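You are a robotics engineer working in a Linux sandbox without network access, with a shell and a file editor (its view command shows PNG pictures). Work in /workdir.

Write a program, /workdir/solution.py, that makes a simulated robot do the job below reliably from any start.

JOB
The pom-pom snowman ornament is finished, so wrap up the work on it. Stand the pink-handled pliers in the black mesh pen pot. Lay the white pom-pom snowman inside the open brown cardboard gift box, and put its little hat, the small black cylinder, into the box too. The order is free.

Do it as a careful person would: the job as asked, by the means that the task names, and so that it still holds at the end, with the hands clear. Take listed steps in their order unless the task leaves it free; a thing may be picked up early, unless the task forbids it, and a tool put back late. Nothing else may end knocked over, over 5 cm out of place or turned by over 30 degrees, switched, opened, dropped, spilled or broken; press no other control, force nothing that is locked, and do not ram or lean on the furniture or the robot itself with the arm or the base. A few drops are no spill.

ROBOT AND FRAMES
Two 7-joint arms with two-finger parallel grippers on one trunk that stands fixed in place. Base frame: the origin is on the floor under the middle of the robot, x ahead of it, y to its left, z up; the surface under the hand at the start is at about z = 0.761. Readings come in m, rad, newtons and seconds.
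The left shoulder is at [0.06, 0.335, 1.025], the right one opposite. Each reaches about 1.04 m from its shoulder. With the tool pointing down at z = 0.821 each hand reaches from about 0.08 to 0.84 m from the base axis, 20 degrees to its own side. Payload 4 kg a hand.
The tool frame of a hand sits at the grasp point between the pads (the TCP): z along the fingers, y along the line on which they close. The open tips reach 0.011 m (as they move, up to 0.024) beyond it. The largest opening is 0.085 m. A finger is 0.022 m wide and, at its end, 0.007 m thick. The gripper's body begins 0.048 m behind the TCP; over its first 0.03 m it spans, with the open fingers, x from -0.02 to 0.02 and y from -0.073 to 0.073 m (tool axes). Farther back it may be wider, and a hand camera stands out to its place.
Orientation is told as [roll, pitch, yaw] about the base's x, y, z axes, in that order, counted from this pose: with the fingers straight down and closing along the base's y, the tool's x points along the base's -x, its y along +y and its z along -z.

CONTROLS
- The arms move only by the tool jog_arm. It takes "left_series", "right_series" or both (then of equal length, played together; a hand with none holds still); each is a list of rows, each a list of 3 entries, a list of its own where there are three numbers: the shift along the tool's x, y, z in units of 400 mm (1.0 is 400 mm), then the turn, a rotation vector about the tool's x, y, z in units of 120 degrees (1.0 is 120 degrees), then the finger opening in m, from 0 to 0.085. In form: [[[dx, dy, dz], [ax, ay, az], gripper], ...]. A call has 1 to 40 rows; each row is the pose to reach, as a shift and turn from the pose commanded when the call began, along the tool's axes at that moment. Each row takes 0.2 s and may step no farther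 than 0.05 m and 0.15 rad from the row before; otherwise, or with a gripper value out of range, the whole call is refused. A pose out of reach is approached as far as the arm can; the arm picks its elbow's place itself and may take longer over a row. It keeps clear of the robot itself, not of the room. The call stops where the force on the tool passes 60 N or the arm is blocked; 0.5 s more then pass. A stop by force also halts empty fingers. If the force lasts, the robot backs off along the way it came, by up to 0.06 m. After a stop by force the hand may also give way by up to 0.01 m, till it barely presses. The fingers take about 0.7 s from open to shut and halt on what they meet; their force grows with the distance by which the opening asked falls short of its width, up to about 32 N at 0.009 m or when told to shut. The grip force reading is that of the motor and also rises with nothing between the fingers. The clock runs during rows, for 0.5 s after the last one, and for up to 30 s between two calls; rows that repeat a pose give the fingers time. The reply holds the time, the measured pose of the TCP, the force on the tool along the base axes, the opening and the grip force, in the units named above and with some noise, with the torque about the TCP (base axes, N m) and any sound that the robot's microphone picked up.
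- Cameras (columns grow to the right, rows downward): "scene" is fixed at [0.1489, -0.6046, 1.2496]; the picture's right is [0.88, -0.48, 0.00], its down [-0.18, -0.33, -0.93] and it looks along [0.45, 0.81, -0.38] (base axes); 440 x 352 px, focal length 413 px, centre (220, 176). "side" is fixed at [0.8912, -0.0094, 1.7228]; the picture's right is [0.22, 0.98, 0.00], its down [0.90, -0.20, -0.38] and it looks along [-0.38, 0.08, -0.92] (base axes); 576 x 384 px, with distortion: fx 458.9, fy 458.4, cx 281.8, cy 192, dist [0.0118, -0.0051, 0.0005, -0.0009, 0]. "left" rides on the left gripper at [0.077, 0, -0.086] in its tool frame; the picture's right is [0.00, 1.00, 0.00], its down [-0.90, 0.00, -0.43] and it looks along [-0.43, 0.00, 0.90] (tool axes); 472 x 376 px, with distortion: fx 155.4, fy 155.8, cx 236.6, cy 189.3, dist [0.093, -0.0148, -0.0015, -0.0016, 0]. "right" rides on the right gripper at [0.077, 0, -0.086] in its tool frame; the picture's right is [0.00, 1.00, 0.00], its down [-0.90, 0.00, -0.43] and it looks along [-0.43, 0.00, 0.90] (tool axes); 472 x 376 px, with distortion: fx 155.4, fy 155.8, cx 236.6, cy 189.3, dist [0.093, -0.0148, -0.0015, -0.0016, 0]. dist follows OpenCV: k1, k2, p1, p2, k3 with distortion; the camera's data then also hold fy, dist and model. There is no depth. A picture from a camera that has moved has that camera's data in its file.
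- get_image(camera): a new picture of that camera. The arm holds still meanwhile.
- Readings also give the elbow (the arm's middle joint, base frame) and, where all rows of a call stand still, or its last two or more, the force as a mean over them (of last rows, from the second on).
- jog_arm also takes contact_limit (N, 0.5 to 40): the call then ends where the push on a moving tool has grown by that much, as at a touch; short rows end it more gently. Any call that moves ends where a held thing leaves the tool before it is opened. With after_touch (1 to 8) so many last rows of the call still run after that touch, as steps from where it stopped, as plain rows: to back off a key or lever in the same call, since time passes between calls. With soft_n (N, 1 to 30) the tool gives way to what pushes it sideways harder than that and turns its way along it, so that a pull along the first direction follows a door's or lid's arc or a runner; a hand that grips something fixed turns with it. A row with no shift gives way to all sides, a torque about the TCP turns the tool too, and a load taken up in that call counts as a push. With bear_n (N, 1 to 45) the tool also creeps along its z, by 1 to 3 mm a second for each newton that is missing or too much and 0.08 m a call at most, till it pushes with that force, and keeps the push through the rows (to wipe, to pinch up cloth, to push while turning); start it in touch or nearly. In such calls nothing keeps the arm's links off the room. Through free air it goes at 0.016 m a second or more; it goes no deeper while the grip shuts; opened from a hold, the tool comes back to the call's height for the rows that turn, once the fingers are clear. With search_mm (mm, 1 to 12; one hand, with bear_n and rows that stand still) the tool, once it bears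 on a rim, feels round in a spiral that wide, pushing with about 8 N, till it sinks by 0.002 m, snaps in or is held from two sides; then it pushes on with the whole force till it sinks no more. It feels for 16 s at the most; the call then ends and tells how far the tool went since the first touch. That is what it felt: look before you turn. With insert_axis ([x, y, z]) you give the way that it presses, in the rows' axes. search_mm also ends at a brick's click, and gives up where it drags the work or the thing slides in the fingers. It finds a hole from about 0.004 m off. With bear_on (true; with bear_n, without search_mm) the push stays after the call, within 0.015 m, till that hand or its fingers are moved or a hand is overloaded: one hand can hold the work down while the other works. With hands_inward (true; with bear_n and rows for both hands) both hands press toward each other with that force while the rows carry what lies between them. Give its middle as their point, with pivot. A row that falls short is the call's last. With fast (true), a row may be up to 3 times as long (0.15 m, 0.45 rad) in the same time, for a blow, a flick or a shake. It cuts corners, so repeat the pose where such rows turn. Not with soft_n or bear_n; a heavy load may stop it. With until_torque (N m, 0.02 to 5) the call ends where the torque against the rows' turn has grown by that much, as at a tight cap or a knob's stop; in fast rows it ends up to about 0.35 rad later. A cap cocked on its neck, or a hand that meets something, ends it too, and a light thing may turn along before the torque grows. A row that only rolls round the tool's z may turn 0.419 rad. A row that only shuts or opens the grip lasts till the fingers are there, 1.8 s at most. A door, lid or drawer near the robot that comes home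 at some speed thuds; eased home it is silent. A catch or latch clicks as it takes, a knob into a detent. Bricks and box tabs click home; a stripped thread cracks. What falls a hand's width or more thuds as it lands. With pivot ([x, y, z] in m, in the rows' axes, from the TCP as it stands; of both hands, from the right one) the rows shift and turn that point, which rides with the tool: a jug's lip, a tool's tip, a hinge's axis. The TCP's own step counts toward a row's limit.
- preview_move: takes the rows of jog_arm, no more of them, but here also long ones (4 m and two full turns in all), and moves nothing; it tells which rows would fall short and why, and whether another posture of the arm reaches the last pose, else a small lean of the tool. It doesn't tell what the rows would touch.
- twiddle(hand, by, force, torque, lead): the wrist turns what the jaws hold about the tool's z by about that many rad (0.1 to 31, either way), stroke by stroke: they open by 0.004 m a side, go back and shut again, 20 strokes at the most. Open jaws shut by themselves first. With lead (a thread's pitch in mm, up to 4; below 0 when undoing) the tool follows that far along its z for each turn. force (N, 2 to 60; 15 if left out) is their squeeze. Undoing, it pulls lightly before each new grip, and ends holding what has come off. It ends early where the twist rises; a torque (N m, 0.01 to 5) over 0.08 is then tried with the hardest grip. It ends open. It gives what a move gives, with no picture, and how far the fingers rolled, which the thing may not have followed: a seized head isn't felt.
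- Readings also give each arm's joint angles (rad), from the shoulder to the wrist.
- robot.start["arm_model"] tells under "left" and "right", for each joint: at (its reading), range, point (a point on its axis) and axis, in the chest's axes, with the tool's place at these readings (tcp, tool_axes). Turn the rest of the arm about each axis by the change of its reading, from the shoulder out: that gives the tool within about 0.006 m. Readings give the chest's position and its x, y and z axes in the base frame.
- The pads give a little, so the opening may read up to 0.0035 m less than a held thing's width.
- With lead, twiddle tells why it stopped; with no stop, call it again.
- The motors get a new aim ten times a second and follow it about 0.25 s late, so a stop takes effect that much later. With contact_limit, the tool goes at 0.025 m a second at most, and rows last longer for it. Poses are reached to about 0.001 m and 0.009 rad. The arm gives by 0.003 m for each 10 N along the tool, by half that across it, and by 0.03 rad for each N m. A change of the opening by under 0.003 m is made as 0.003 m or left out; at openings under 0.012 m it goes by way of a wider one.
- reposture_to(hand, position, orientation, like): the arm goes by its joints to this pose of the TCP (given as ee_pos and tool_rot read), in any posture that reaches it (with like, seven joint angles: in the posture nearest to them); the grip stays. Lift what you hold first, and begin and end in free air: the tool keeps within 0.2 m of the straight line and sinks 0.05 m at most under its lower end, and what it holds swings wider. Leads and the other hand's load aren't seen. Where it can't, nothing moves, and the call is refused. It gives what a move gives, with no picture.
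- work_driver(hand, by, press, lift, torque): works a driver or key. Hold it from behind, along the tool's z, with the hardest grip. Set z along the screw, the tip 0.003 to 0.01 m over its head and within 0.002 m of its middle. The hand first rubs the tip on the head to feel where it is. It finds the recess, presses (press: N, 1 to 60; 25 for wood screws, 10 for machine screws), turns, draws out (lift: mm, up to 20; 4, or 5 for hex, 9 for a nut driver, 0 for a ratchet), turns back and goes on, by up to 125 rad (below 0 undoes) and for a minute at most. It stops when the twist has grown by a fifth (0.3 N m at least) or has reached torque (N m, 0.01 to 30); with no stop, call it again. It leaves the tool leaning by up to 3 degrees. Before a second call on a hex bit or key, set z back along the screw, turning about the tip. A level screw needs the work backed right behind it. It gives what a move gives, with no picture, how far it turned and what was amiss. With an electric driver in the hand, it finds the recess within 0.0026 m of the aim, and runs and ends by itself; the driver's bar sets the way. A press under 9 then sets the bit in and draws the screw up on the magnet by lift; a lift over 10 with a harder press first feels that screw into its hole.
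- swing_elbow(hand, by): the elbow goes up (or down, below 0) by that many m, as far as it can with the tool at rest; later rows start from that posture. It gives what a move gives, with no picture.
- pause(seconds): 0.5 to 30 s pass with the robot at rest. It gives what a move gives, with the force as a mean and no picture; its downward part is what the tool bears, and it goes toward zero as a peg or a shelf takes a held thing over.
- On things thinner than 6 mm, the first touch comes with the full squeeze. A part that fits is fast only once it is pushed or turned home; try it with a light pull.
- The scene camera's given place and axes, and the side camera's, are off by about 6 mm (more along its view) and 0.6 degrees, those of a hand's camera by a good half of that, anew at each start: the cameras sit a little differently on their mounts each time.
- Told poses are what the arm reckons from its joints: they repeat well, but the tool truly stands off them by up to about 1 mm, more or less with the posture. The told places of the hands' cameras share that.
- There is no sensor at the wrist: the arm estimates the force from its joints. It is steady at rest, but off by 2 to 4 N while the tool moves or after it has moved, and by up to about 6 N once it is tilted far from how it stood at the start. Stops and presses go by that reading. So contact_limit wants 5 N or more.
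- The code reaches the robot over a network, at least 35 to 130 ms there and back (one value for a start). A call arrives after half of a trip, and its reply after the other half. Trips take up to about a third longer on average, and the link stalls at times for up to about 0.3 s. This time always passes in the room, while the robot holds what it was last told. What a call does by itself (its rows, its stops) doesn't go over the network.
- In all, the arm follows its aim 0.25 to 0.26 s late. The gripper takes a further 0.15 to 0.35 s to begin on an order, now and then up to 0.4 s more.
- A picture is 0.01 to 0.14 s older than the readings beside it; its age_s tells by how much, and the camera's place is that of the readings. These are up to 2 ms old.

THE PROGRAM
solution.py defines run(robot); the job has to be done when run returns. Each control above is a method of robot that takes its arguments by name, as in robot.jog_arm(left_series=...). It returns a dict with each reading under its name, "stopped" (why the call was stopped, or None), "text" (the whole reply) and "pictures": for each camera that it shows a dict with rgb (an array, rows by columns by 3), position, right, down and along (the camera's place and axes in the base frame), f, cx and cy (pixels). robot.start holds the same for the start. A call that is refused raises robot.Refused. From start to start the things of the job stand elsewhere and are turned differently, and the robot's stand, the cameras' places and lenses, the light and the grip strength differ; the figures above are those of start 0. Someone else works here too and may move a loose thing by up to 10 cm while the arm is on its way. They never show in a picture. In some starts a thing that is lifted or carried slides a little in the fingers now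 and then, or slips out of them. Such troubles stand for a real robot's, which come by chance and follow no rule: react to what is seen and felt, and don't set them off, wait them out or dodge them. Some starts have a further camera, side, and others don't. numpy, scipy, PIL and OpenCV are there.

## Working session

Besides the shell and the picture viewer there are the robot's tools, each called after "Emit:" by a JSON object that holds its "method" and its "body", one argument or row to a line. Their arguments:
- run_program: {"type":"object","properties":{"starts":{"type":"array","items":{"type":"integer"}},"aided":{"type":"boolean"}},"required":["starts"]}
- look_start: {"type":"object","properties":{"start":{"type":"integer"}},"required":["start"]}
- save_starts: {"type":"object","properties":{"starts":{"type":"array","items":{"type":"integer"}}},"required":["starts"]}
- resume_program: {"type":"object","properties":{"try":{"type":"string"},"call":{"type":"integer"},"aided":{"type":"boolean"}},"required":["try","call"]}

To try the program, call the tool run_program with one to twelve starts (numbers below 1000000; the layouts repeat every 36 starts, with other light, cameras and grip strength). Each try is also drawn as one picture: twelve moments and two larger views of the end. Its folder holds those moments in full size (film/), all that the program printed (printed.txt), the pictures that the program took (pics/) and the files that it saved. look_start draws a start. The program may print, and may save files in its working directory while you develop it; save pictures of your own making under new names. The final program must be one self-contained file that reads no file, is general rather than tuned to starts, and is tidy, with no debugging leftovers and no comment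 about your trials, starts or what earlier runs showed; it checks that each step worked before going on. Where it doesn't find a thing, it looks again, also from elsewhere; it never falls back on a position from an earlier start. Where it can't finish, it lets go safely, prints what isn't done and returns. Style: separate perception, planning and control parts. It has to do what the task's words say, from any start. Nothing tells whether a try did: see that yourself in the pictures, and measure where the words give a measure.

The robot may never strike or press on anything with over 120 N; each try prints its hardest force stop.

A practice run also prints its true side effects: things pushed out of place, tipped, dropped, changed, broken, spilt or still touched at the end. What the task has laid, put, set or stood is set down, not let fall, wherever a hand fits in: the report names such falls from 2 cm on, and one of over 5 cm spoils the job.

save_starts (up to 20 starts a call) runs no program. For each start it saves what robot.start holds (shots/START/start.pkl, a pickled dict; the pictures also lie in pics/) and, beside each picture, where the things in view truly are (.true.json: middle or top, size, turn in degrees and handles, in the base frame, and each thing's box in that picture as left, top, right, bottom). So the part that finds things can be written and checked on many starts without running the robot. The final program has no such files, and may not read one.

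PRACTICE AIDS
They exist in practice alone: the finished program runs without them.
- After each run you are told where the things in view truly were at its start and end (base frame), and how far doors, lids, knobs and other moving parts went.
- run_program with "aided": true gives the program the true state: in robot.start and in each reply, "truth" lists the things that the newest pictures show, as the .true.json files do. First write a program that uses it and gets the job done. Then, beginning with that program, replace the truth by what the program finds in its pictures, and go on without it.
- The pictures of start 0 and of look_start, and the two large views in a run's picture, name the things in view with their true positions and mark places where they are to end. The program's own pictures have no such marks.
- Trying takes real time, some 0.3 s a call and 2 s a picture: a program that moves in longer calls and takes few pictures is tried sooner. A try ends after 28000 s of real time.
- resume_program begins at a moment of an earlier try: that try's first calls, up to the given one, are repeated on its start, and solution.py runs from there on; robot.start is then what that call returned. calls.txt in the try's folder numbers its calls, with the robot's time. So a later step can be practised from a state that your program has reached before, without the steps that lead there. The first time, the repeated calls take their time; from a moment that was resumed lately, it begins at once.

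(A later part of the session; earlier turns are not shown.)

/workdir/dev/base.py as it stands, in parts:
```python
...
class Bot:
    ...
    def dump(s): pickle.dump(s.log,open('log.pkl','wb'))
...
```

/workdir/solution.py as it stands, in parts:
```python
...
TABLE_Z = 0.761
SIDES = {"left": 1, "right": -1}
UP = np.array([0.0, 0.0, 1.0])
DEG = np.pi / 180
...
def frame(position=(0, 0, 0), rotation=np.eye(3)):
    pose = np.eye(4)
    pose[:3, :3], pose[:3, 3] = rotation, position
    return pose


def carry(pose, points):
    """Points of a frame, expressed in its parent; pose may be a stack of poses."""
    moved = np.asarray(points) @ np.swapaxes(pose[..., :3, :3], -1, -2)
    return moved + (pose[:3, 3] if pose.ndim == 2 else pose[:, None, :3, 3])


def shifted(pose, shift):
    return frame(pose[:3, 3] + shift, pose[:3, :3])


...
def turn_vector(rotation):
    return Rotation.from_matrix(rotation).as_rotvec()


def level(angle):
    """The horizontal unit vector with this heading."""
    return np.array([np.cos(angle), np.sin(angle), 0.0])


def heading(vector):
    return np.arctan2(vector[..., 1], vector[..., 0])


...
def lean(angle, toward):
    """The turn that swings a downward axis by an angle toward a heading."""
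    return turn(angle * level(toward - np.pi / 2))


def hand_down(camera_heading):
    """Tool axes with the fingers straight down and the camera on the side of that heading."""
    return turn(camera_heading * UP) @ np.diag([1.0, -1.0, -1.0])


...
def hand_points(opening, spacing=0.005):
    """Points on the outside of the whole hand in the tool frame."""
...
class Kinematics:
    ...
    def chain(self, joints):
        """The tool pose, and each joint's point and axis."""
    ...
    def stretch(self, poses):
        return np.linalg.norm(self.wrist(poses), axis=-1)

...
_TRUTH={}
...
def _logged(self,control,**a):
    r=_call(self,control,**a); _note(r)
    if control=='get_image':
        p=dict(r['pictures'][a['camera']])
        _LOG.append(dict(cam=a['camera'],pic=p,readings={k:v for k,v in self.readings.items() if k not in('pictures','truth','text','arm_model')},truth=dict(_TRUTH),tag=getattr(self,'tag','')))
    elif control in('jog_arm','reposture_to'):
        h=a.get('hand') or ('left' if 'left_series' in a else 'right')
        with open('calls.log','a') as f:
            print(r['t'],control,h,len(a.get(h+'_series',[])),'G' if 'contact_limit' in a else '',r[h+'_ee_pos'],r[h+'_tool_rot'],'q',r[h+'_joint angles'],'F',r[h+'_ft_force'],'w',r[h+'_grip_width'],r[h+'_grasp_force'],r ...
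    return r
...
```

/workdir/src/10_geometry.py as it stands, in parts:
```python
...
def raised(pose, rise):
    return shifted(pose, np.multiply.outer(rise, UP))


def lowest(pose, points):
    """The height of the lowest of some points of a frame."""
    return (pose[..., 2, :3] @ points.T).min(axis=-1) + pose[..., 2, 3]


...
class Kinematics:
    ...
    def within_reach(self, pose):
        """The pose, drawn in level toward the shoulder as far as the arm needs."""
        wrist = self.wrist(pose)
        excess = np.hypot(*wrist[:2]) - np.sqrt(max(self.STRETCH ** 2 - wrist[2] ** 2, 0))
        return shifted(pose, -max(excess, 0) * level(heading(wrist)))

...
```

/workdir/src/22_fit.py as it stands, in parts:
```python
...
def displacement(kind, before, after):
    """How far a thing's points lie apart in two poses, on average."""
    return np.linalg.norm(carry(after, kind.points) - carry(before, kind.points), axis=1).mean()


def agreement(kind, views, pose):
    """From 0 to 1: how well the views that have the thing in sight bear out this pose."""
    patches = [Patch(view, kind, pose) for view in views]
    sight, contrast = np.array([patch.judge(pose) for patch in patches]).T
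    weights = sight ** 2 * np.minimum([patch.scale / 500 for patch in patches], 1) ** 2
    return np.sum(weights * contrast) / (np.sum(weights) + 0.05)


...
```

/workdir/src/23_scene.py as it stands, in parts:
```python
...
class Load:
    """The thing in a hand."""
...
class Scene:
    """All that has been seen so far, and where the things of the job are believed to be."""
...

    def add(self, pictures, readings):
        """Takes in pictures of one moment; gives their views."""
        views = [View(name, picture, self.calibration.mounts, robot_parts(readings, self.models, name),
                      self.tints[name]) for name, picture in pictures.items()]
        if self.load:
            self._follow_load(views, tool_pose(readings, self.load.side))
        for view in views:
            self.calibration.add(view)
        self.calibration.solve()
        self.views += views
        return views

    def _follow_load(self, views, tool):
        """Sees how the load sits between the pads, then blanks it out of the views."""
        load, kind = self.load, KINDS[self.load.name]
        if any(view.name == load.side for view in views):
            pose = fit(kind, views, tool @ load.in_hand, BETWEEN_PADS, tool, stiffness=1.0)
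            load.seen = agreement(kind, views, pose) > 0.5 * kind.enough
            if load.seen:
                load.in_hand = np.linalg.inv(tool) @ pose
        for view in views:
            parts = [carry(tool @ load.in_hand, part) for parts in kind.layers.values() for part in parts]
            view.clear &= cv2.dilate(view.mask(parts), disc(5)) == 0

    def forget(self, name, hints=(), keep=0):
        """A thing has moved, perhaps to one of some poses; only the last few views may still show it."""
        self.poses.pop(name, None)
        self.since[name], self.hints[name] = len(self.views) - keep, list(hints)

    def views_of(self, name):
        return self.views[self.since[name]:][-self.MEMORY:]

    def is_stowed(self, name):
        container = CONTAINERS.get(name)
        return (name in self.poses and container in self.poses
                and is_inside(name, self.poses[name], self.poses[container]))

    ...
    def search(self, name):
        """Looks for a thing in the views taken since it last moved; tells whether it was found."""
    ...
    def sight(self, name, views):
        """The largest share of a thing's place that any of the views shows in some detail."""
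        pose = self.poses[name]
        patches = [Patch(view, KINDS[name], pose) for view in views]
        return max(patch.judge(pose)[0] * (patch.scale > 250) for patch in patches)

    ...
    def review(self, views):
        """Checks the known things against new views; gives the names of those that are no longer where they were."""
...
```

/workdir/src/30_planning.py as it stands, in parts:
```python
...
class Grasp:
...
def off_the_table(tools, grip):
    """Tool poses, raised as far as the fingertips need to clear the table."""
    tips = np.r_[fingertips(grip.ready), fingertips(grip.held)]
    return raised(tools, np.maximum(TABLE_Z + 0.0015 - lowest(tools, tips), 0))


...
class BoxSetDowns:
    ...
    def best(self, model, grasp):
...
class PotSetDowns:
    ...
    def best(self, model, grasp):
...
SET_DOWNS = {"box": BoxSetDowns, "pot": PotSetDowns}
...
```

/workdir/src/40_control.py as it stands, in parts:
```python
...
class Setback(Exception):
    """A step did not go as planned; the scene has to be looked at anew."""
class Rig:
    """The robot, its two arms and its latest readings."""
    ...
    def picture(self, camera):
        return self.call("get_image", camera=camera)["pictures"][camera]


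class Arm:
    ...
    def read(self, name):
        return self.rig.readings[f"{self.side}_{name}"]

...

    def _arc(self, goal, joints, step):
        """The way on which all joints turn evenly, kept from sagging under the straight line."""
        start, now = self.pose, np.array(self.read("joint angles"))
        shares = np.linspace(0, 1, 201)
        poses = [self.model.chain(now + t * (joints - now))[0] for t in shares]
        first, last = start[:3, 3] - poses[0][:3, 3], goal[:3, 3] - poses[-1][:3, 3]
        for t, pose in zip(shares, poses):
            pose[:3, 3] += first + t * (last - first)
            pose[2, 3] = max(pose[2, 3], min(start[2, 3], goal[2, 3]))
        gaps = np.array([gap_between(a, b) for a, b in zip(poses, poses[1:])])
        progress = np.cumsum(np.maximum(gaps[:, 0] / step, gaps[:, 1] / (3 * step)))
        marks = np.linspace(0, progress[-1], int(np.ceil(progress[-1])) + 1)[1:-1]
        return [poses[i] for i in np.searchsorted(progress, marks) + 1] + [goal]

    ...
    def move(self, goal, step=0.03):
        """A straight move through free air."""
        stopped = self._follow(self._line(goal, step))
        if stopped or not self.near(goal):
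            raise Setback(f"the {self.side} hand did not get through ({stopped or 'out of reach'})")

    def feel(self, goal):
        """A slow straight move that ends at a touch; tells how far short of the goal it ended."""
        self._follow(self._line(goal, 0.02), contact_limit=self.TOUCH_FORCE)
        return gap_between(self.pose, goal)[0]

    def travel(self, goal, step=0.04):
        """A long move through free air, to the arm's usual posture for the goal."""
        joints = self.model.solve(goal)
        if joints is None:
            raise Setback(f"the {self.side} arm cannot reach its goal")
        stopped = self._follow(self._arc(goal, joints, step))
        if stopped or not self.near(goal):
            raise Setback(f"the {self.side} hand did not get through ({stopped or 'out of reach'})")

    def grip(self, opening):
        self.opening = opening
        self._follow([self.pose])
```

```bash
cd /workdir && cat >> src/30_planning.py <<'EOF'
def over(model, tool, outline, height=SAFE_Z):
    """The pose straight over a tool pose at which hand and load are above a height."""
    return model.within_reach(raised(tool, max(height - lowest(tool, outline), 0)))


def park_pose(model, work):
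    """Where an idle hand is out of the other's way and out of the cameras' sight."""
    side = np.sign(model.shoulder[1])
    place = np.array([0.30, side * np.clip(side * work[1] + 0.45, 0.2, 0.48), 1.20])
    return frame(place, hand_down(heading(place - model.shoulder)))


def survey_poses(model, centre):
    """Two viewpoints from which a hand's camera sees the table around a place."""
    side, ahead = np.sign(model.shoulder[1]), heading(centre - model.shoulder)
    foot = model.shoulder * [1, 1, 0]
    return [frame(foot + 0.52 * level(ahead + side * 15 * DEG) + 1.05 * UP,
                  lean(15 * DEG, ahead - side * 45 * DEG) @ hand_down(ahead - side * 90 * DEG)),
            frame(foot + 0.66 * level(ahead) + 1.02 * UP, hand_down(ahead, 35 * DEG))]


def close_viewpoints(model, centre):
    """Viewpoints around a place, for what the survey leaves hidden."""
    ahead = heading(centre - model.shoulder)
    for forward, across, facing in ((-0.08, 0.0, 0), (0.0, 0.16, -90), (0.0, -0.16, 90), (-0.26, 0.0, 0), (0.10, 0.0, 0)):
        place = (centre + forward * level(ahead) + across * level(ahead + np.pi / 2)) * [1, 1, 0] + 1.0 * UP
        poses = [frame(place, lean(tilt * DEG, ahead) @ hand_down(ahead + facing * DEG)) for tilt in range(0, 50, 10)]
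        yield next((pose for pose in poses if model.stretch(pose) < model.STRETCH), model.within_reach(poses[-1]))


EOF
python - <<'EOF'
p='/workdir/src/40_control.py'; s=open(p).read()
s=s.replace('''    def _arc(self, goal, joints, step):
        """The way on which all joints turn evenly, kept from sagging under the straight line."""
        start, now = self.pose, np.array(self.read("joint angles"))
        shares = np.linspace(0, 1, 201)
        poses = [self.model.chain(now + t * (joints - now))[0] for t in shares]
        first, last = start[:3, 3] - poses[0][:3, 3], goal[:3, 3] - poses[-1][:3, 3]
        for t, pose in zip(shares, poses):
            pose[:3, 3] += first + t * (last - first)
            pose[2, 3] = max(pose[2, 3], min(start[2, 3], goal[2, 3]))
''','''    def _arc(self, goal, joints, outline, step):
        """The way on which all joints turn evenly, with hand and load kept from sagging."""
        start, now = self.pose, np.array(self.read("joint angles"))
        shares = np.linspace(0, 1, 201)
        poses = [self.model.chain(now + t * (joints - now))[0] for t in shares]
        first, last = start[:3, 3] - poses[0][:3, 3], goal[:3, 3] - poses[-1][:3, 3]
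        floor = min(lowest(start, outline), lowest(goal, outline))
        poses = [over(self.model, shifted(pose, first + t * (last - first)), outline, floor)
                 for t, pose in zip(shares, poses)]
''').replace("def travel(self, goal, step=0.04):","def travel(self, goal, outline, step=0.04):").replace("self._arc(goal, joints, step)","self._arc(goal, joints, outline, step)")
open(p,'w').write(s)
EOF
cat > src/50_job.py <<'EOF'
# ======================================================================================
# The job
# ======================================================================================

class Job:
    """Stows the things one after the other, checks each step, and begins it anew after a setback."""

    ATTEMPTS = 7
    MIDDLE = np.array([0.65, 0.10, TABLE_Z])    # of the part of the table that the arms reach

    def __init__(self, robot):
        self.rig = Rig(robot)
        self.scene = Scene(robot.start["pictures"], {side: arm.model for side, arm in self.rig.arms.items()})
        self.scene.add(robot.start["pictures"], robot.start)
        self.arm = None         # the arm at work
        self.parked = set()
        self.grasp = None       # how the load was taken
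        self.origin = None      # the tool pose at which it was taken

    # ---- moving about ----

    @property
    def centre(self):
        return self.scene.poses["box"][:3, 3] if "box" in self.scene.poses else self.MIDDLE

    def outline(self, arm):
        """Points of a hand and its load in the tool frame."""
        points, load = hand_points(arm.opening, 0.012), self.scene.load
        if load and load.side == arm.side:
            points = np.r_[points, carry(load.in_hand, KINDS[load.name].points)]
        return points

    def over(self, tool, height=SAFE_Z):
        return over(self.arm.model, tool, self.outline(self.arm), height)

    def rise(self):
        """Lifts the hand at work straight up, clear of everything."""
        goal = self.over(self.arm.pose)
        if goal[2, 3] > self.arm.pose[2, 3] + 0.004:
            self.arm.move(goal, step=0.02)

    def travel(self, goal):
        self.rise()
        self.arm.travel(goal, self.outline(self.arm))

    def use(self, side):
        """Puts one arm to work and parks the other."""
        for other in set(SIDES) - {side} - self.parked:
            self.arm = self.rig.arms[other]
            self.travel(park_pose(self.arm.model, self.centre))
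            self.parked.add(other)
        self.arm = self.rig.arms[side]
        self.parked.discard(side)

    # ---- looking ----

    def look(self, everywhere=False):
        """Looks with the hand at work, and with the fixed cameras too; gives the things that have moved."""
        cameras = [self.arm.side] + (self.rig.fixed_cameras if everywhere else [])
        views = self.scene.add({camera: self.rig.picture(camera) for camera in cameras}, self.rig.readings)
        return self.scene.review(views)

    def check(self, name, everywhere=False):
        """Looks whether a thing is still in its place, and the load still in the hand."""
        if name in self.look(everywhere):
            raise Setback(f"the {name} is no longer where it was")
        if self.scene.load and not self.is_holding():
            raise Setback(f"the {self.scene.load.name} is no longer in the hand")

    def is_holding(self):
        least, most = self.grasp.grip.widths
        return least < self.arm.read("grip_width") < most and self.scene.load.seen

    def sides_near(self, place, distance=0.85):
        distances = {side: np.linalg.norm((place - arm.model.shoulder)[:2]) for side, arm in self.rig.arms.items()}
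        return [side for side in SIDES if distances[side] <= max(distance, min(distances.values()))]

    def survey(self):
        self.scene.search("box")
        for side in self.sides_near(self.centre):
            self.use(side)
            for viewpoint in survey_poses(self.arm.model, self.centre):
                self.travel(viewpoint)
                self.look()
        self.look(everywhere=True)
        for name in KINDS:
            self.scene.search(name)

    def viewpoints(self):
        """Ever more places to look from, with the hand to use."""
        centre = self.centre
        places = [centre] + [self.MIDDLE + [0, y, 0] for y in (0.0, -0.3, 0.3, 0.6)]
        for k, place in enumerate(places):
            side = self.scene.load.side if self.scene.load else self.sides_near(place, 0)[0]
            model = self.scene.models[side]
            for pose in survey_poses(model, place) + list(close_viewpoints(model, place) if k == 0 else []):
                yield side, pose

    def locate(self, *names):
        """Makes sure that the poses of some things are known."""
        def missing():
            return [name for name in names if name not in self.scene.poses and not self.scene.search(name)]

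        for side, viewpoint in self.viewpoints():
            if not missing():
                return
            self.use(side)
            self.travel(self.over(viewpoint))
            self.look(everywhere=True)
        if missing():
            raise Setback(f"the {missing()[0]} was not found")

    # ---- picking up ----

    def choose_grasp(self, name, sides):
        container = CONTAINERS[name]
        self.locate(container, name)
        grasp = plan_grasp(self.scene, name, sides, SET_DOWNS[container](self.scene, name))
        if grasp is None:
            raise Setback(f"no way was found to take the {name} to the {container}")
        return grasp

    def pick(self, name):
        scene = self.scene
        grasp = self.choose_grasp(name, SIDES)
        self.use(grasp.side)
        arm = self.arm
        arm.opening = grasp.grip.ready
        self.travel(self.over(grasp.tool(scene.poses[name]), SAFE_Z + 0.04))
        self.check(name)
        scene.doubt(name)
        grasp = self.choose_grasp(name, [arm.side])
        arm.opening = grasp.grip.ready

        def goal():
            return off_the_table(grasp.tool(scene.poses[name]), grasp.grip)

        self.travel(self.over(goal()))
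        self.check(name)
        arm.move(raised(goal(), 0.06), step=0.02)
        self.check(name)
        arm.move(raised(goal(), 0.055))
        if arm.feel(goal()) > 0.005:
            raise Setback(f"the hand met something on its way down to the {name}")
        self.check(name)
        in_hand = np.linalg.inv(arm.pose) @ scene.poses[name]
        arm.grip(grasp.grip.shut)
        least, most = grasp.grip.widths
        if not least < arm.read("grip_width") < most:
            arm.grip(grasp.grip.ready)
            scene.forget(name)
            raise Setback(f"the fingers did not close on the {name}")
        self.grasp, self.origin = grasp, arm.pose
        scene.take(name, arm.side, grasp.in_hand)
        self.rise()
        self.check(CONTAINERS[name])

    # ---- setting down ----

    def choose_set_down(self):
        """The tool pose for letting go, in the container's frame."""
        load = self.scene.load
        container = CONTAINERS[load.name]
        self.locate(container)
        grasp = Grasp(load.side, self.grasp.grip, load.in_hand)
        tool = SET_DOWNS[container](self.scene, load.name).best(self.arm.model, grasp)[1]
        if tool is None:
            raise Setback(f"no way was found to put the {load.name} into the {container}")
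        return np.linalg.inv(self.scene.poses[container]) @ tool

    def place(self):
        scene, arm, name = self.scene, self.arm, self.scene.load.name
        container = CONTAINERS[name]
        spot = self.choose_set_down()

        def goal():
            return scene.poses[container] @ spot

        outward = level(heading(goal()[:3, 2])) * (container == "pot")
        self.travel(self.over(shifted(goal(), -0.13 * outward), SAFE_Z + 0.02))
        self.check(container, everywhere=True)
        spot = self.choose_set_down()
        self.travel(self.over(goal()))
        self.check(container, everywhere=container == "pot")
        rim = carry(scene.poses[container], KINDS[container].points)[:, 2].max()
        entry = self.over(goal(), rim + 0.012)
        arm.move(entry, step=0.02)
        self.check(container)
        arm.move(self.over(goal(), rim + 0.010))
        if arm.feel(self.over(goal(), rim - 0.025)) > 0.005:
            raise Setback(f"the {name} met the rim of the {container}")
        self.check(container, everywhere=container == "pot")
        if arm.feel(goal()) > 0.012:
            raise Setback(f"the {name} met something in the {container}")
        self.check(container, everywhere=container == "pot")
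        self.let_go()
        if container == "pot":
            arm.move(arm.pose @ frame(-0.10 * UP), step=0.015)
        self.rise()
        self.look(everywhere=True)

    def let_go(self):
        load = self.scene.load
        pose = self.arm.pose @ load.in_hand
        self.arm.grip(self.grasp.grip.release)
        self.scene.load = None
        self.scene.forget(load.name, hints=[pose])

    def put_back(self):
        """Sets the load down where it was taken."""
        self.travel(self.over(self.origin))
        self.arm.feel(self.origin)
        self.let_go()
        self.arm.grip(self.grasp.grip.ready)
        self.rise()

    # ---- the whole ----

    def recover(self):
        """After a setback: gets the hand clear and finds out whether it still holds its load."""
        self.rise()
        self.look(everywhere=True)
        if self.scene.load and not self.is_holding():
            self.scene.forget(self.scene.load.name)
            self.scene.load = None

    def stow(self, name):
        """Gets one thing into its container; tells whether it is there."""
        for attempt in range(self.ATTEMPTS):
            try:
                if attempt:
                    self.recover()
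                if not self.scene.load:
                    self.locate(CONTAINERS[name], name)
                    if self.scene.is_stowed(name):
                        return True
                    self.pick(name)
                self.place()
                self.locate(CONTAINERS[name], name)
                if self.scene.is_stowed(name):
                    return True
            except Setback as setback:
                print(f"Setback with the {name}: {setback}.")
        if self.scene.load:
            self.put_back()
        return False

    def run(self):
        self.survey()
        undone = [name for name in CONTAINERS if not self.stow(name)]
        for name in undone:
            print(f"Not done: the {name} is not in the {CONTAINERS[name]}.")
        self.rise()


def run(robot):
    Job(robot).run()
EOF
python - <<'EOF'
p='/workdir/src/23_scene.py'; s=open(p).read()
s=s.replace('''    def views_of(self, name):''','''    def doubt(self, name):
        """Has a thing found anew, with all that has been seen of it by now."""
        self.hints[name] = [self.poses.pop(name)]

    def take(self, name, side, in_hand):
        self.forget(name)
        self.load = Load(name, side, in_hand)

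    def views_of(self, name):''')
open(p,'w').write(s)
EOF
cat > dev/hooks.py <<'EOF'

# ---- development only ----
import pickle as _pk, copy as _copy, time as _time, traceback as _tb, sys as _sys
_LOG=[]; _TRUTH={}; _F=open('calls.log','w'); _STATE={'t':0}
_NAMES={'box':'gift box','pot':'pen pot','pliers':'cutting pliers','snowman':'pom-pom snowman','hat':'toy hat crown'}
def _w(*a): print(*a,file=_F,flush=True)
def _r(a,n=0): return np.round(np.array(a,float),n).tolist() if n else np.rint(np.array(a,float)).astype(int).tolist()
def _note(reply):
    for t in reply.get('truth') or []:
        if ('top' in t and t['name']=='gift box') or t['name']=='pipe cleaner': continue
        _TRUTH[t['name']]={k:v for k,v in t.items() if k!='box'}
def _who():
    return '/'.join(f.name for f in _tb.extract_stack() if f.name in('survey','locate','pick','place','recover','put_back','use','rise','let_go','final_check','relay','stow_all'))
_call=Rig.call
def _logged(self,control,**a):
    r=_call(self,control,**a); _note(r)
    if control!='get_image':
        h=a.get('hand') or ('left' if 'left_series' in a else 'right'); _STATE['t']=r['t']
        _w('%.0f'%r['t'],_who(),h[0],len(a.get(h+'_series',[])),'G' if 'contact_limit' in a else '',_r(np.array(r[h+'_ee_pos'])*1e3),_r(np.array(r[h+'_tool_rot'])/DEG),'q',_r(r[h+'_joint angles'],1),'F',_r(r[h+'_ft_force']),'w',r[h+'_grip_width'],r[h+'_grasp_force'],r['stopped'] or '',' '.join(l for l in r['text'].split('\n') if 'sound' in l or 'heard' in l or 'short' in l))
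    return r
Rig.call=_logged
_add=Scene.add
def _logged_add(self,pictures,readings):
    e=dict(pics={k:dict(v) for k,v in pictures.items()},readings={k:v for k,v in readings.items() if k not in('pictures','truth','text','arm_model')},truth=dict(_TRUTH),tag=_who(),t=_STATE['t'],
           poses=dict(self.poses),load=self.load and dict(vars(self.load)),since=dict(self.since))
    _LOG.append(e); v=_add(self,pictures,readings); s=''
    if self.load:
        d=self.load.in_hand@np.linalg.inv(e['load']['in_hand'])
        s='load %s seen %s merit %.2f d%s %s'%(self.load.name,self.load.seen,getattr(self.load,'merit',-1),_r((self.load.in_hand-e['load']['in_hand'])[:3,3]*1e3),_r(turn_vector(d[:3,:3])/DEG))
    _w('   look',len(_LOG)-1,list(pictures),s); return v
Scene.add=_logged_add
_confirm=Scene.confirm
def _logged_confirm(self,name,views):
    b=self.poses[name]; s=self.sight(name,views); ok=_confirm(self,name,views); k=KINDS[name]
    if not ok:
        n=fit(k,views,b); _w('      UNCONFIRMED',name,'sight %.2f agree %.2f shift %.0f'%(s,agreement(k,views,n),1e3*displacement(k,b,n)))
    return ok
Scene.confirm=_logged_confirm
_search=Scene.search
def _logged_search(self,name):
    ok=_search(self,name); t=_TRUTH.get(_NAMES[name],{}).get('centre',[0,0,0]); p=self.poses.get(name)
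    _w('      search',name,len(self.views_of(name)),'views',(_r(carry(p,KINDS[name].middle)*1e3),'tilt',_r(np.arccos(np.clip(p[2,2],-1,1))/DEG),'agree %.2f'%agreement(STANDING_PLIERS if name=='pliers' and self.is_stowed(name) else KINDS[name],self.views_of(name),p),'stowed' if self.is_stowed(name) else '') if ok else 'NOT FOUND','true',_r(np.array(t)*1e3)); return ok
Scene.search=_logged_search
_plan=plan_grasp
def plan_grasp(scene,name,*a):
    t=_time.process_time(); g=_plan(scene,name,*a)
    _w('      plan',name,g and (g.side,g.grip.ready,_r(getattr(g,'info',[]),1),'tilt',_r(np.arccos(-g.tool(scene.poses[name])[2,2])/DEG)),'%.1fs'%(_time.process_time()-t)); return g
_run=run
def run(robot):
    _note(robot.start)
    try: _run(robot)
    finally:
        _pk.dump(dict(start={k:v for k,v in robot.start.items() if k!='pictures'},log=_LOG),open('log.pkl','wb')); print('t %.0f looks %d cpu %.0f'%(_STATE['t'],len(_LOG),_time.process_time()))
EOF
sed -i 's/            load.seen = agreement(kind, views, pose) > 0.5 \* kind.enough/            load.merit = agreement(kind, views, pose)\n            load.seen = load.merit > 0.5 * kind.enough/' src/23_scene.py
cat > build.sh <<'EOF'
#!/bin/sh
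cd /workdir; if [ "$1" = dev ]; then cat src/*.py dev/hooks.py > solution.py; else cat src/*.py > solution.py; fi; python -m py_compile solution.py && wc -l solution.py
EOF
chmod +x build.sh; ./build.sh dev; python -m pyflakes solution.py 2>/dev/null | head
```

```text
1643 solution.py
```

Emit:
{"method": "run_program", "body": {
  "starts": [0],
  "aided": true
}}

```text
start 0: the program ran to its end; ended at 190 s after 134 calls; force stops 0; side effects: none; picture: runs/009_start0/film.png
truly, at the start (base frame, m): cutting pliers middle [0.525, 0.028, 0.766], turned -154.0 degrees; pen pot middle [0.819, 0.206, 0.81], turned 174.0 degrees; pom-pom snowman middle [0.635, -0.128, 0.784]; gift box top [0.69, -0.01, 0.765], turned 0.0 degrees; toy hat crown middle [0.489, -0.158, 0.772], turned -150.0 degrees; gift box middle [0.69, -0.01, 0.796], turned 0.0 degrees; glue gun middle [0.656, -0.208, 0.81], turned 48.0 degrees; glue gun trigger middle [0.646, -0.219, 0.791], turned to -0.0 degrees (shut 0.0, open 16.0); checked ribbon middle [0.507, 0.197, 0.766], its own corners [[0.498, 0.223, 0.763], [0.475, 0.145, 0.761], [0.476, 0.145, 0.77], [0.498, 0.223, 0.772]], 36% lying open; ribbon spool middle [0.514, 0.2, 0.767], turned -24.0 degrees; pliers handle middle [0.515, 0.046, 0.766], turned to -0.0 degrees (shut 0.0, open 38.0); pipe cleaner middle [0.579, 0.205, 0.763]; grey second winding arch middle [0.563, 0.287, 0.769], turned to 0.0 degrees (shut 0.0, open 120.0); pom-pom maker middle [0.569, 0.3, 0.771], turned -15.0 degrees; pipe cleaner middle [0.626, 0.1, 0.763]; grey first winding arch middle [0.574, 0.312, 0.769], turned to -0.0 degrees (shut 0.0, open 120.0)
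truly, at the end (base frame, m): cutting pliers middle [0.833, 0.193, 0.841], turned 172.0 degrees; pen pot middle [0.819, 0.206, 0.81], turned 174.0 degrees; pom-pom snowman middle [0.677, -0.013, 0.793]; gift box top [0.69, -0.01, 0.765], turned 0.0 degrees; toy hat crown middle [0.705, 0.013, 0.776], turned 69.0 degrees; gift box middle [0.69, -0.01, 0.796], turned 0.0 degrees; pliers handle middle [0.837, 0.214, 0.84], turned to -0.0 degrees (shut 0.0, open 38.0); pipe cleaner middle [0.579, 0.205, 0.763]; pipe cleaner middle [0.626, 0.1, 0.763]; pom-pom maker middle [0.569, 0.3, 0.771], turned -15.0 degrees; grey second winding arch middle [0.563, 0.287, 0.769], turned to 0.0 degrees (shut 0.0, open 120.0); brown first winding arch middle [0.608, 0.35, 0.769], turned to 0.0 degrees (shut 0.0, open 120.0); pom-pom maker middle [0.592, 0.347, 0.771], turned -70.0 degrees; brown second winding arch middle [0.576, 0.343, 0.769], turned to -0.0 degrees (shut 0.0, open 120.0); yarn end middle [0.813, 0.048, 0.776]; ribbon spool middle [0.514, 0.2, 0.767], turned -24.0 degrees
truly, parts that move: glue gun trigger turns from 0 (shut) to 16 (open) degrees: -0 at the start, -0 to -0 on the way, -0 at the end; pliers handle turns from 0 (shut) to 38 (open) degrees: -0 at the start, -0 to -0 on the way, -0 at the end; grey second winding arch turns from 0 (shut) to 120 (open) degrees: 0 at the start, 0 to 0 on the way, 0 at the end; grey first winding arch turns from 0 (shut) to 120 (open) degrees: -0 at the start, -0 to -0 on the way, -0 at the end; brown second winding arch turns from 0 (shut) to 120 (open) degrees: -0 at the start, -0 to -0 on the way, -0 at the end; brown first winding arch turns from 0 (shut) to 120 (open) degrees: 0 at the start, 0 to 0 on the way,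 0 at the end; wire stand turns from 0 (shut) to 100 (open) degrees: -0 at the start, -0 to -0 on the way, -0 at the end; heat switch slides from 0 (shut) to 5 (open) mm: -0 at the start, -0 to -0 on the way, -0 at the end
Setback with the pliers: the left hand did not get through (stopped in row 6 (left hand): the held thing left the tool; the commanded pose is now the measured one).
solution.py:1637: RuntimeWarning: invalid value encountered in arccos
  _w('      plan',name,g and (g.side,g.grip.ready,_r(getattr(g,'info',[]),1),'tilt',_r(np.arccos(-g.tool(scene.poses[name])[2,2])/DEG)),'%.1fs'%(_time.process_time()-t)); return g
solution.py:1597: RuntimeWarning: invalid value encountered in cast
  def _r(a,n=0): return np.round(np.array(a,float),n).tolist() if n else np.rint(np.array(a,float)).astype(int).tolist()
t 190 looks 45 cpu 46
```

```bash
cd /workdir && cut -c1-200 runs/009_start0/calls.log | sed 's/, /,/g'
```

```text
   look 0 ['scene','right','left','side'] 
      search box 4 views ([688,-8,796],'tilt',0,'agree 0.96','') true [690,-10,796]
6 survey/use r 25  [343,-424,1180] [1,-2,-168] q [-0.5,-0.0,-0.2,1.4,0.0,1.7,0.5] F [0,0,0] w 0.0853 0.1  
8 survey/use r 6  [301,-458,1200] [0,0,153] q [-0.6,-0.1,-0.1,1.4,-0.0,1.8,0.0] F [-1,1,0] w 0.0853 0.0  
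10 survey l 10  [565,212,1050] [-11,11,61] q [-0.2,0.5,-0.4,1.3,-0.0,1.3,1.9] F [-1,-1,0] w 0.0853 0.1  
   look 1 ['left'] 
14 survey l 14  [638,19,1020] [0,35,151] q [0.5,0.5,0.0,1.5,-0.1,0.6,0.1] F [-2,0,-2] w 0.0853 0.0  
   look 2 ['left'] 
19 survey/use l 16  [302,443,1200] [0,0,-156] q [-0.0,-0.1,0.4,1.5,0.0,1.8,-0.0] F [-1,-1,-1] w 0.0853 0.0  
24 survey r 22  [565,-222,1049] [10,11,-61] q [-0.3,0.5,-0.6,1.3,0.0,1.3,1.8] F [-1,-1,1] w 0.0853 0.0  
   look 3 ['right'] 
28 survey r 14  [646,-33,1021] [0,35,-153] q [0.4,0.5,-0.1,1.5,0.1,0.6,-0.0] F [-1,-1,1] w 0.0853 0.0  
   look 4 ['right'] 
   look 5 ['right','scene','side'] 
      search box 11 views ([690,-8,796],'tilt',0,'agree 0.98','') true [690,-10,796]
      search pot 11 views ([819,208,810],'tilt',0,'agree 0.55','') true [819,206,810]
      search pliers 11 views ([520,36,766],'tilt',0,'agree 0.71','') true [525,28,766]
      search snowman 11 views ([640,-126,787],'tilt',0,'agree 0.71','') true [635,-128,784]
      search hat 11 views ([489,-157,772],'tilt',0,'agree 0.79','') true [489,-158,772]
      plan hat ('right',0.048,[0.1,4.1,2.0],'tilt',8) 1.9s
37 pick r 7  [491,-154,944] [0,-8,-135] q [0.3,0.6,-0.1,1.5,0.1,1.3,0.3] F [-2,-1,-1] w 0.0481 0.1  
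   look 6 ['right'] 
      search hat 12 views ([489,-157,772],'tilt',0,'agree 0.81','') true [489,-158,772]
      plan hat ('right',0.048,[0.1,4.1,2.0],'tilt',8) 1.2s
40 pick r 1  [491,-154,904] [0,-8,-135] q [0.3,0.6,-0.1,1.5,0.1,1.2,0.3] F [-2,-1,0] w 0.0484 0.1  
   look 7 ['right'] 
41 pick r 3  [492,-154,853] [0,-8,-135] q [0.4,0.7,-0.1,1.6,0.1,1.0,0.3] F [-1,0,1] w 0.0484 0.0  
   look 8 ['right'] 
42 pick r 1  [491,-156,849] [0,-8,-135] q [0.3,0.7,-0.1,1.6,0.1,1.0,0.3] F [-2,-1,1] w 0.0481 0.2  
45 pick r 3 G [491,-154,794] [0,-8,-135] q [0.4,0.8,-0.1,1.6,0.2,0.9,0.2] F [-1,0,1] w 0.0484 0.0  
   look 9 ['right'] 
46 pick r 1  [492,-154,795] [0,-8,-135] q [0.4,0.8,-0.1,1.6,0.1,0.9,0.3] F [-1,0,3] w 0.0249 31.3  
48 pick/rise r 6  [490,-154,914] [0,-8,-135] q [0.3,0.6,-0.1,1.5,0.1,1.2,0.3] F [-1,0,-1] w 0.0249 31.8  
   look 10 ['right'] load hat seen True merit 0.52 d[-1,0,-4] [0,0,0]
54 place r 21  [700,8,931] [-5,-13,86] q [0.5,1.0,0.3,0.7,-0.4,1.3,-1.9] F [-1,1,2] w 0.0249 32.4  
   look 11 ['right','scene','side'] load hat seen True merit 0.83 d[0,0,4] [0,0,0]
57 place r 1  [700,6,914] [-5,-13,86] q [0.5,1.0,0.3,0.7,-0.5,1.3,-1.9] F [0,0,2] w 0.0249 31.3  
   look 12 ['right'] load hat seen True merit 0.84 d[-2,0,2] [0,0,0]
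58 place r 2  [701,7,878] [-5,-13,86] q [0.5,1.0,0.3,0.8,-0.5,1.2,-1.9] F [-1,-1,2] w 0.0249 32.2  
   look 13 ['right'] load hat seen True merit 0.86 d[1,0,1] [0,0,0]
59 place r 1  [701,7,879] [-5,-13,86] q [0.5,1.0,0.3,0.8,-0.5,1.2,-1.9] F [-1,-1,2] w 0.0249 31.5  
61 place r 2 G [701,7,842] [-5,-13,86] q [0.5,1.1,0.3,0.8,-0.5,1.1,-1.9] F [-2,0,3] w 0.0249 31.6  
   look 14 ['right'] load hat seen True merit 0.85 d[-1,0,-2] [0,0,0]
64 place r 3 G [700,7,800] [-5,-13,86] q [0.5,1.1,0.3,0.9,-0.5,1.0,-1.8] F [-2,0,3] w 0.0249 31.6  
   look 15 ['right'] load hat seen True merit 0.82 d[-1,0,-2] [0,0,0]
65 place/let_go r 1  [701,7,800] [-5,-13,86] q [0.5,1.1,0.3,0.9,-0.5,1.1,-1.8] F [-1,0,-1] w 0.0319 0.1  
67 place/rise r 6  [700,7,908] [-5,-13,86] q [0.5,1.0,0.3,0.7,-0.4,1.3,-1.9] F [0,0,-1] w 0.0319 0.0  
   look 16 ['right','scene','side'] 
      search hat 3 views ([706,10,788],'tilt',7,'agree 0.92','stowed') true [705,13,776]
      plan snowman ('right',0.066,[0.7,6.9,3.0],'tilt',0) 4.4s
76 pick r 13  [620,-134,939] [0,0,171] q [0.4,0.8,0.1,1.1,-0.1,1.3,-0.4] F [-1,0,0] w 0.0661 0.2  
   look 17 ['right'] 
      search snowman 16 views ([639,-127,787],'tilt',0,'agree 0.73','') true [635,-128,784]
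      plan snowman ('right',0.066,[0.7,6.9,3.0],'tilt',0) 3.7s
82 pick r 2  [619,-134,898] [0,0,171] q [0.4,0.8,0.1,1.2,-0.1,1.2,-0.4] F [-2,-1,2] w 0.0661 0.0  
   look 18 ['right'] 
83 pick r 2  [621,-135,864] [0,0,171] q [0.4,0.8,0.1,1.2,-0.1,1.1,-0.4] F [-2,0,2] w 0.0661 0.0  
   look 19 ['right'] 
84 pick r 1  [620,-135,858] [0,0,172] q [0.4,0.8,0.1,1.2,-0.1,1.1,-0.4] F [0,0,1] w 0.0661 0.1  
87 pick r 3 G [620,-136,802] [0,0,172] q [0.4,0.9,0.1,1.3,-0.1,1.0,-0.4] F [0,0,2] w 0.0661 0.1  
   look 20 ['right'] 
89 pick r 1  [621,-136,804] [0,0,172] q [0.4,0.9,0.1,1.3,-0.1,1.0,-0.4] F [-1,0,3] w 0.0235 5.5  
91 pick/rise r 6  [620,-136,922] [0,0,172] q [0.4,0.8,0.1,1.1,-0.1,1.3,-0.4] F [0,-1,-1] w 0.0229 3.9  
   look 21 ['right'] load snowman seen True merit 0.57 d[-2,0,3] [0,1,0]
92 place/rise r 1  [621,-136,927] [0,0,172] q [0.4,0.8,0.1,1.1,-0.1,1.3,-0.4] F [-1,-1,-1] w 0.0229 3.1  
97 place r 18  [685,-14,955] [7,-13,-71] q [0.5,1.0,-0.2,0.5,0.4,1.6,1.3] F [-1,-1,2] w 0.0229 2.5  
   look 22 ['right','scene','side'] load snowman seen True merit 0.47 d[-1,0,-1] [0,-2,0]
99 place r 1  [685,-15,935] [7,-12,-71] q [0.5,1.0,-0.2,0.6,0.4,1.5,1.3] F [1,0,0] w 0.0229 2.7  
   look 23 ['right'] load snowman seen True merit 0.47 d[0,0,2] [0,1,0]
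100 place r 2  [685,-16,899] [7,-12,-71] q [0.5,1.0,-0.2,0.7,0.4,1.4,1.3] F [-2,-2,2] w 0.0229 2.6  
   look 24 ['right'] load snowman seen True merit 0.48 d[-1,0,1] [0,-1,0]
101 place r 1  [684,-16,898] [7,-12,-70] q [0.5,1.0,-0.2,0.7,0.4,1.4,1.3] F [0,-1,1] w 0.0229 3.0  
103 place r 2 G [684,-15,862] [7,-12,-70] q [0.5,1.1,-0.2,0.7,0.4,1.3,1.2] F [1,0,1] w 0.0229 2.8  
   look 25 ['right'] load snowman seen True merit 0.49 d[1,0,-1] [0,1,0]
106 place r 2 G [685,-16,827] [7,-12,-70] q [0.5,1.1,-0.2,0.8,0.4,1.2,1.2] F [0,0,2] w 0.0229 2.6  
   look 26 ['right'] load snowman seen True merit 0.44 d[-6,0,4] [0,-8,0]
107 place/let_go r 1  [685,-16,828] [7,-12,-70] q [0.5,1.1,-0.2,0.8,0.4,1.2,1.2] F [0,-1,2] w 0.0577 0.0  
108 place/rise r 4  [684,-16,907] [7,-12,-70] q [0.5,1.0,-0.2,0.7,0.4,1.4,1.3] F [0,0,-1] w 0.0577 0.1  
   look 27 ['right','scene','side'] 
      search snowman 3 views ([687,-26,797],'tilt',21,'agree 0.42','stowed') true [677,-13,793]
      plan pliers ('left',0.07,[0.0,0.0,1.0],'tilt',0) 0.9s
116 pick/use r 21  [298,-460,1198] [0,0,152] q [-0.2,-0.1,0.3,1.5,0.0,1.8,-0.0] F [0,1,1] w 0.0577 0.2  
120 pick l 15  [554,52,937] [0,0,-154] q [0.6,0.7,0.1,1.2,-0.1,1.2,-0.9] F [0,0,-1] w 0.0705 0.0  
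   look 28 ['left'] 
      search pliers 16 views ([520,35,766],'tilt',0,'agree 0.68','') true [525,28,766]
      plan pliers ('left',0.07,[0.0,0.0,1.0],'tilt',0) 1.0s
124 pick l 1  [555,52,897] [0,0,-155] q [0.6,0.7,0.1,1.3,-0.1,1.1,-0.9] F [-1,-1,0] w 0.0705 0.1  
   look 29 ['left'] 
125 pick l 3  [555,52,844] [0,0,-154] q [0.6,0.8,0.1,1.3,-0.1,1.0,-0.9] F [-1,-1,0] w 0.0705 0.1  
   look 30 ['left'] 
127 pick l 1  [555,52,837] [0,0,-154] q [0.6,0.8,0.1,1.3,-0.1,1.0,-0.9] F [-1,-1,0] w 0.0705 0.0  
130 pick l 3 G [555,51,783] [0,0,-154] q [0.6,0.9,0.1,1.4,-0.1,0.9,-0.9] F [-1,0,0] w 0.0705 0.1  
   look 31 ['left'] 
131 pick l 1  [555,52,784] [0,0,-154] q [0.6,0.9,0.1,1.4,-0.1,0.9,-0.9] F [-1,0,0] w 0.0539 31.6  
133 pick/rise l 7  [555,52,883] [0,0,-154] q [0.6,0.7,0.1,1.3,-0.1,1.1,-0.9] F [-1,0,-1] w 0.0365 0.1 stopped in row 6 (left hand): the held thing left the tool; the commanded pose is now 
134 recover/rise l 2  [555,52,904] [0,0,-154] q [0.6,0.7,0.1,1.3,-0.1,1.2,-0.9] F [-1,-1,-2] w 0.0365 0.0  
   look 32 ['left','scene','side'] load pliers seen False merit -0.00 d[0,0,0] [0,0,0]
      search pliers 0 views NOT FOUND true [532,31,766]
139 locate/use l 15  [300,440,1201] [0,0,-156] q [-0.1,-0.1,0.3,1.5,0.0,1.8,-0.0] F [1,-1,-2] w 0.0365 0.0  
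144 locate r 22  [567,-224,1050] [10,11,-62] q [-0.1,0.4,-0.2,1.3,-0.2,1.3,2.0] F [-1,0,0] w 0.0577 0.1  
   look 33 ['right','scene','side'] 
      search pliers 3 views ([527,39,766],'tilt',0,'agree 0.74','') true [532,31,766]
      plan pliers ('left',0.07,[0.0,0.0,1.0],'tilt',-9223372036854775808) 0.9s
152 pick/use r 22  [298,-459,1199] [0,0,152] q [-0.2,-0.1,0.2,1.5,0.0,1.8,-0.0] F [-1,1,-1] w 0.0577 0.1  
157 pick l 15  [561,56,938] [0,0,-154] q [0.5,0.7,0.0,1.2,-0.0,1.2,-0.9] F [-1,0,-1] w 0.0705 0.1  
   look 34 ['left'] 
      search pliers 4 views ([528,40,766],'tilt',0,'agree 0.74','') true [532,31,766]
      plan pliers ('left',0.07,[0.0,0.0,1.0],'tilt',-9223372036854775808) 0.8s
159 pick l 2  [562,56,898] [0,0,-154] q [0.5,0.7,0.0,1.2,-0.0,1.2,-0.9] F [-1,-1,1] w 0.0705 0.0  
   look 35 ['left'] 
161 pick l 3  [562,56,843] [0,0,-154] q [0.5,0.8,0.0,1.3,-0.0,1.0,-0.9] F [-1,0,-1] w 0.0705 0.0  
   look 36 ['left'] 
163 pick l 1  [562,56,838] [0,0,-154] q [0.5,0.8,0.0,1.3,-0.0,1.0,-0.9] F [0,0,0] w 0.0705 0.0  
166 pick l 3 G [562,57,783] [0,0,-154] q [0.5,0.9,0.0,1.4,-0.0,0.9,-0.9] F [0,-1,0] w 0.0705 0.0  
   look 37 ['left'] 
167 pick l 1  [562,57,783] [0,0,-154] q [0.5,0.9,0.0,1.4,-0.0,0.9,-0.9] F [0,-1,1] w 0.0539 32.0  
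169 pick/rise l 7  [562,57,904] [0,0,-154] q [0.5,0.7,0.0,1.2,-0.0,1.2,-0.9] F [-1,-1,-3] w 0.0539 31.5  
   look 38 ['left'] load pliers seen True merit 0.37 d[-1,0,1] [0,1,0]
174 place l 14  [685,232,1018] [1,83,171] q [0.4,0.7,0.3,2.3,0.1,-1.2,-0.2] F [-5,-2,-7] w 0.0536 31.7  
   look 39 ['left','scene','side'] load pliers seen True merit 0.45 d[0,0,5] [0,2,0]
176 place l 4  [816,208,1000] [-1,82,169] q [0.3,0.8,0.3,1.8,0.1,-0.9,-0.2] F [-6,-1,-6] w 0.0539 31.8  
   look 40 ['left','scene','side'] load pliers seen True merit 0.41 d[0,0,-1] [0,0,0]
178 place l 1  [815,208,989] [1,81,171] q [0.3,0.8,0.3,1.8,0.1,-0.9,-0.2] F [-6,-2,-6] w 0.0539 31.8  
   look 41 ['left'] load pliers seen True merit 0.42 d[0,0,1] [0,0,0]
179 place l 1  [815,208,987] [-2,81,168] q [0.3,0.8,0.3,1.8,0.1,-0.9,-0.2] F [-6,-2,-6] w 0.0539 32.0  
181 place l 2 G [815,207,952] [-1,81,169] q [0.3,0.9,0.3,1.8,0.1,-1.0,-0.2] F [-5,-2,-6] w 0.0539 31.8  
   look 42 ['left','scene','side'] load pliers seen True merit 0.47 d[0,0,1] [0,1,0]
185 place l 4 G [815,208,884] [2,81,172] q [0.3,1.1,0.2,1.8,0.0,-1.1,-0.2] F [-6,-2,-4] w 0.0539 31.9  
   look 43 ['left','scene','side'] load pliers seen True merit 0.35 d[-1,0,-1] [0,-1,0]
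187 place/let_go l 1  [815,208,885] [1,81,171] q [0.3,1.1,0.3,1.8,0.0,-1.1,-0.2] F [-6,-2,-3] w 0.0719 0.0  
189 place l 7  [718,225,900] [1,81,171] q [0.3,1.0,0.3,2.1,0.0,-1.4,-0.2] F [-4,-3,-4] w 0.0719 0.2  
190 place/rise l 1  [718,225,906] [1,81,171] q [0.3,1.0,0.3,2.1,0.0,-1.4,-0.2] F [-4,-3,-5] w 0.0719 0.0  
   look 44 ['left','scene','side'] 
      search pliers 3 views ([834,203,837],'tilt',107,'agree 0.74','stowed') true [833,193,841]
```

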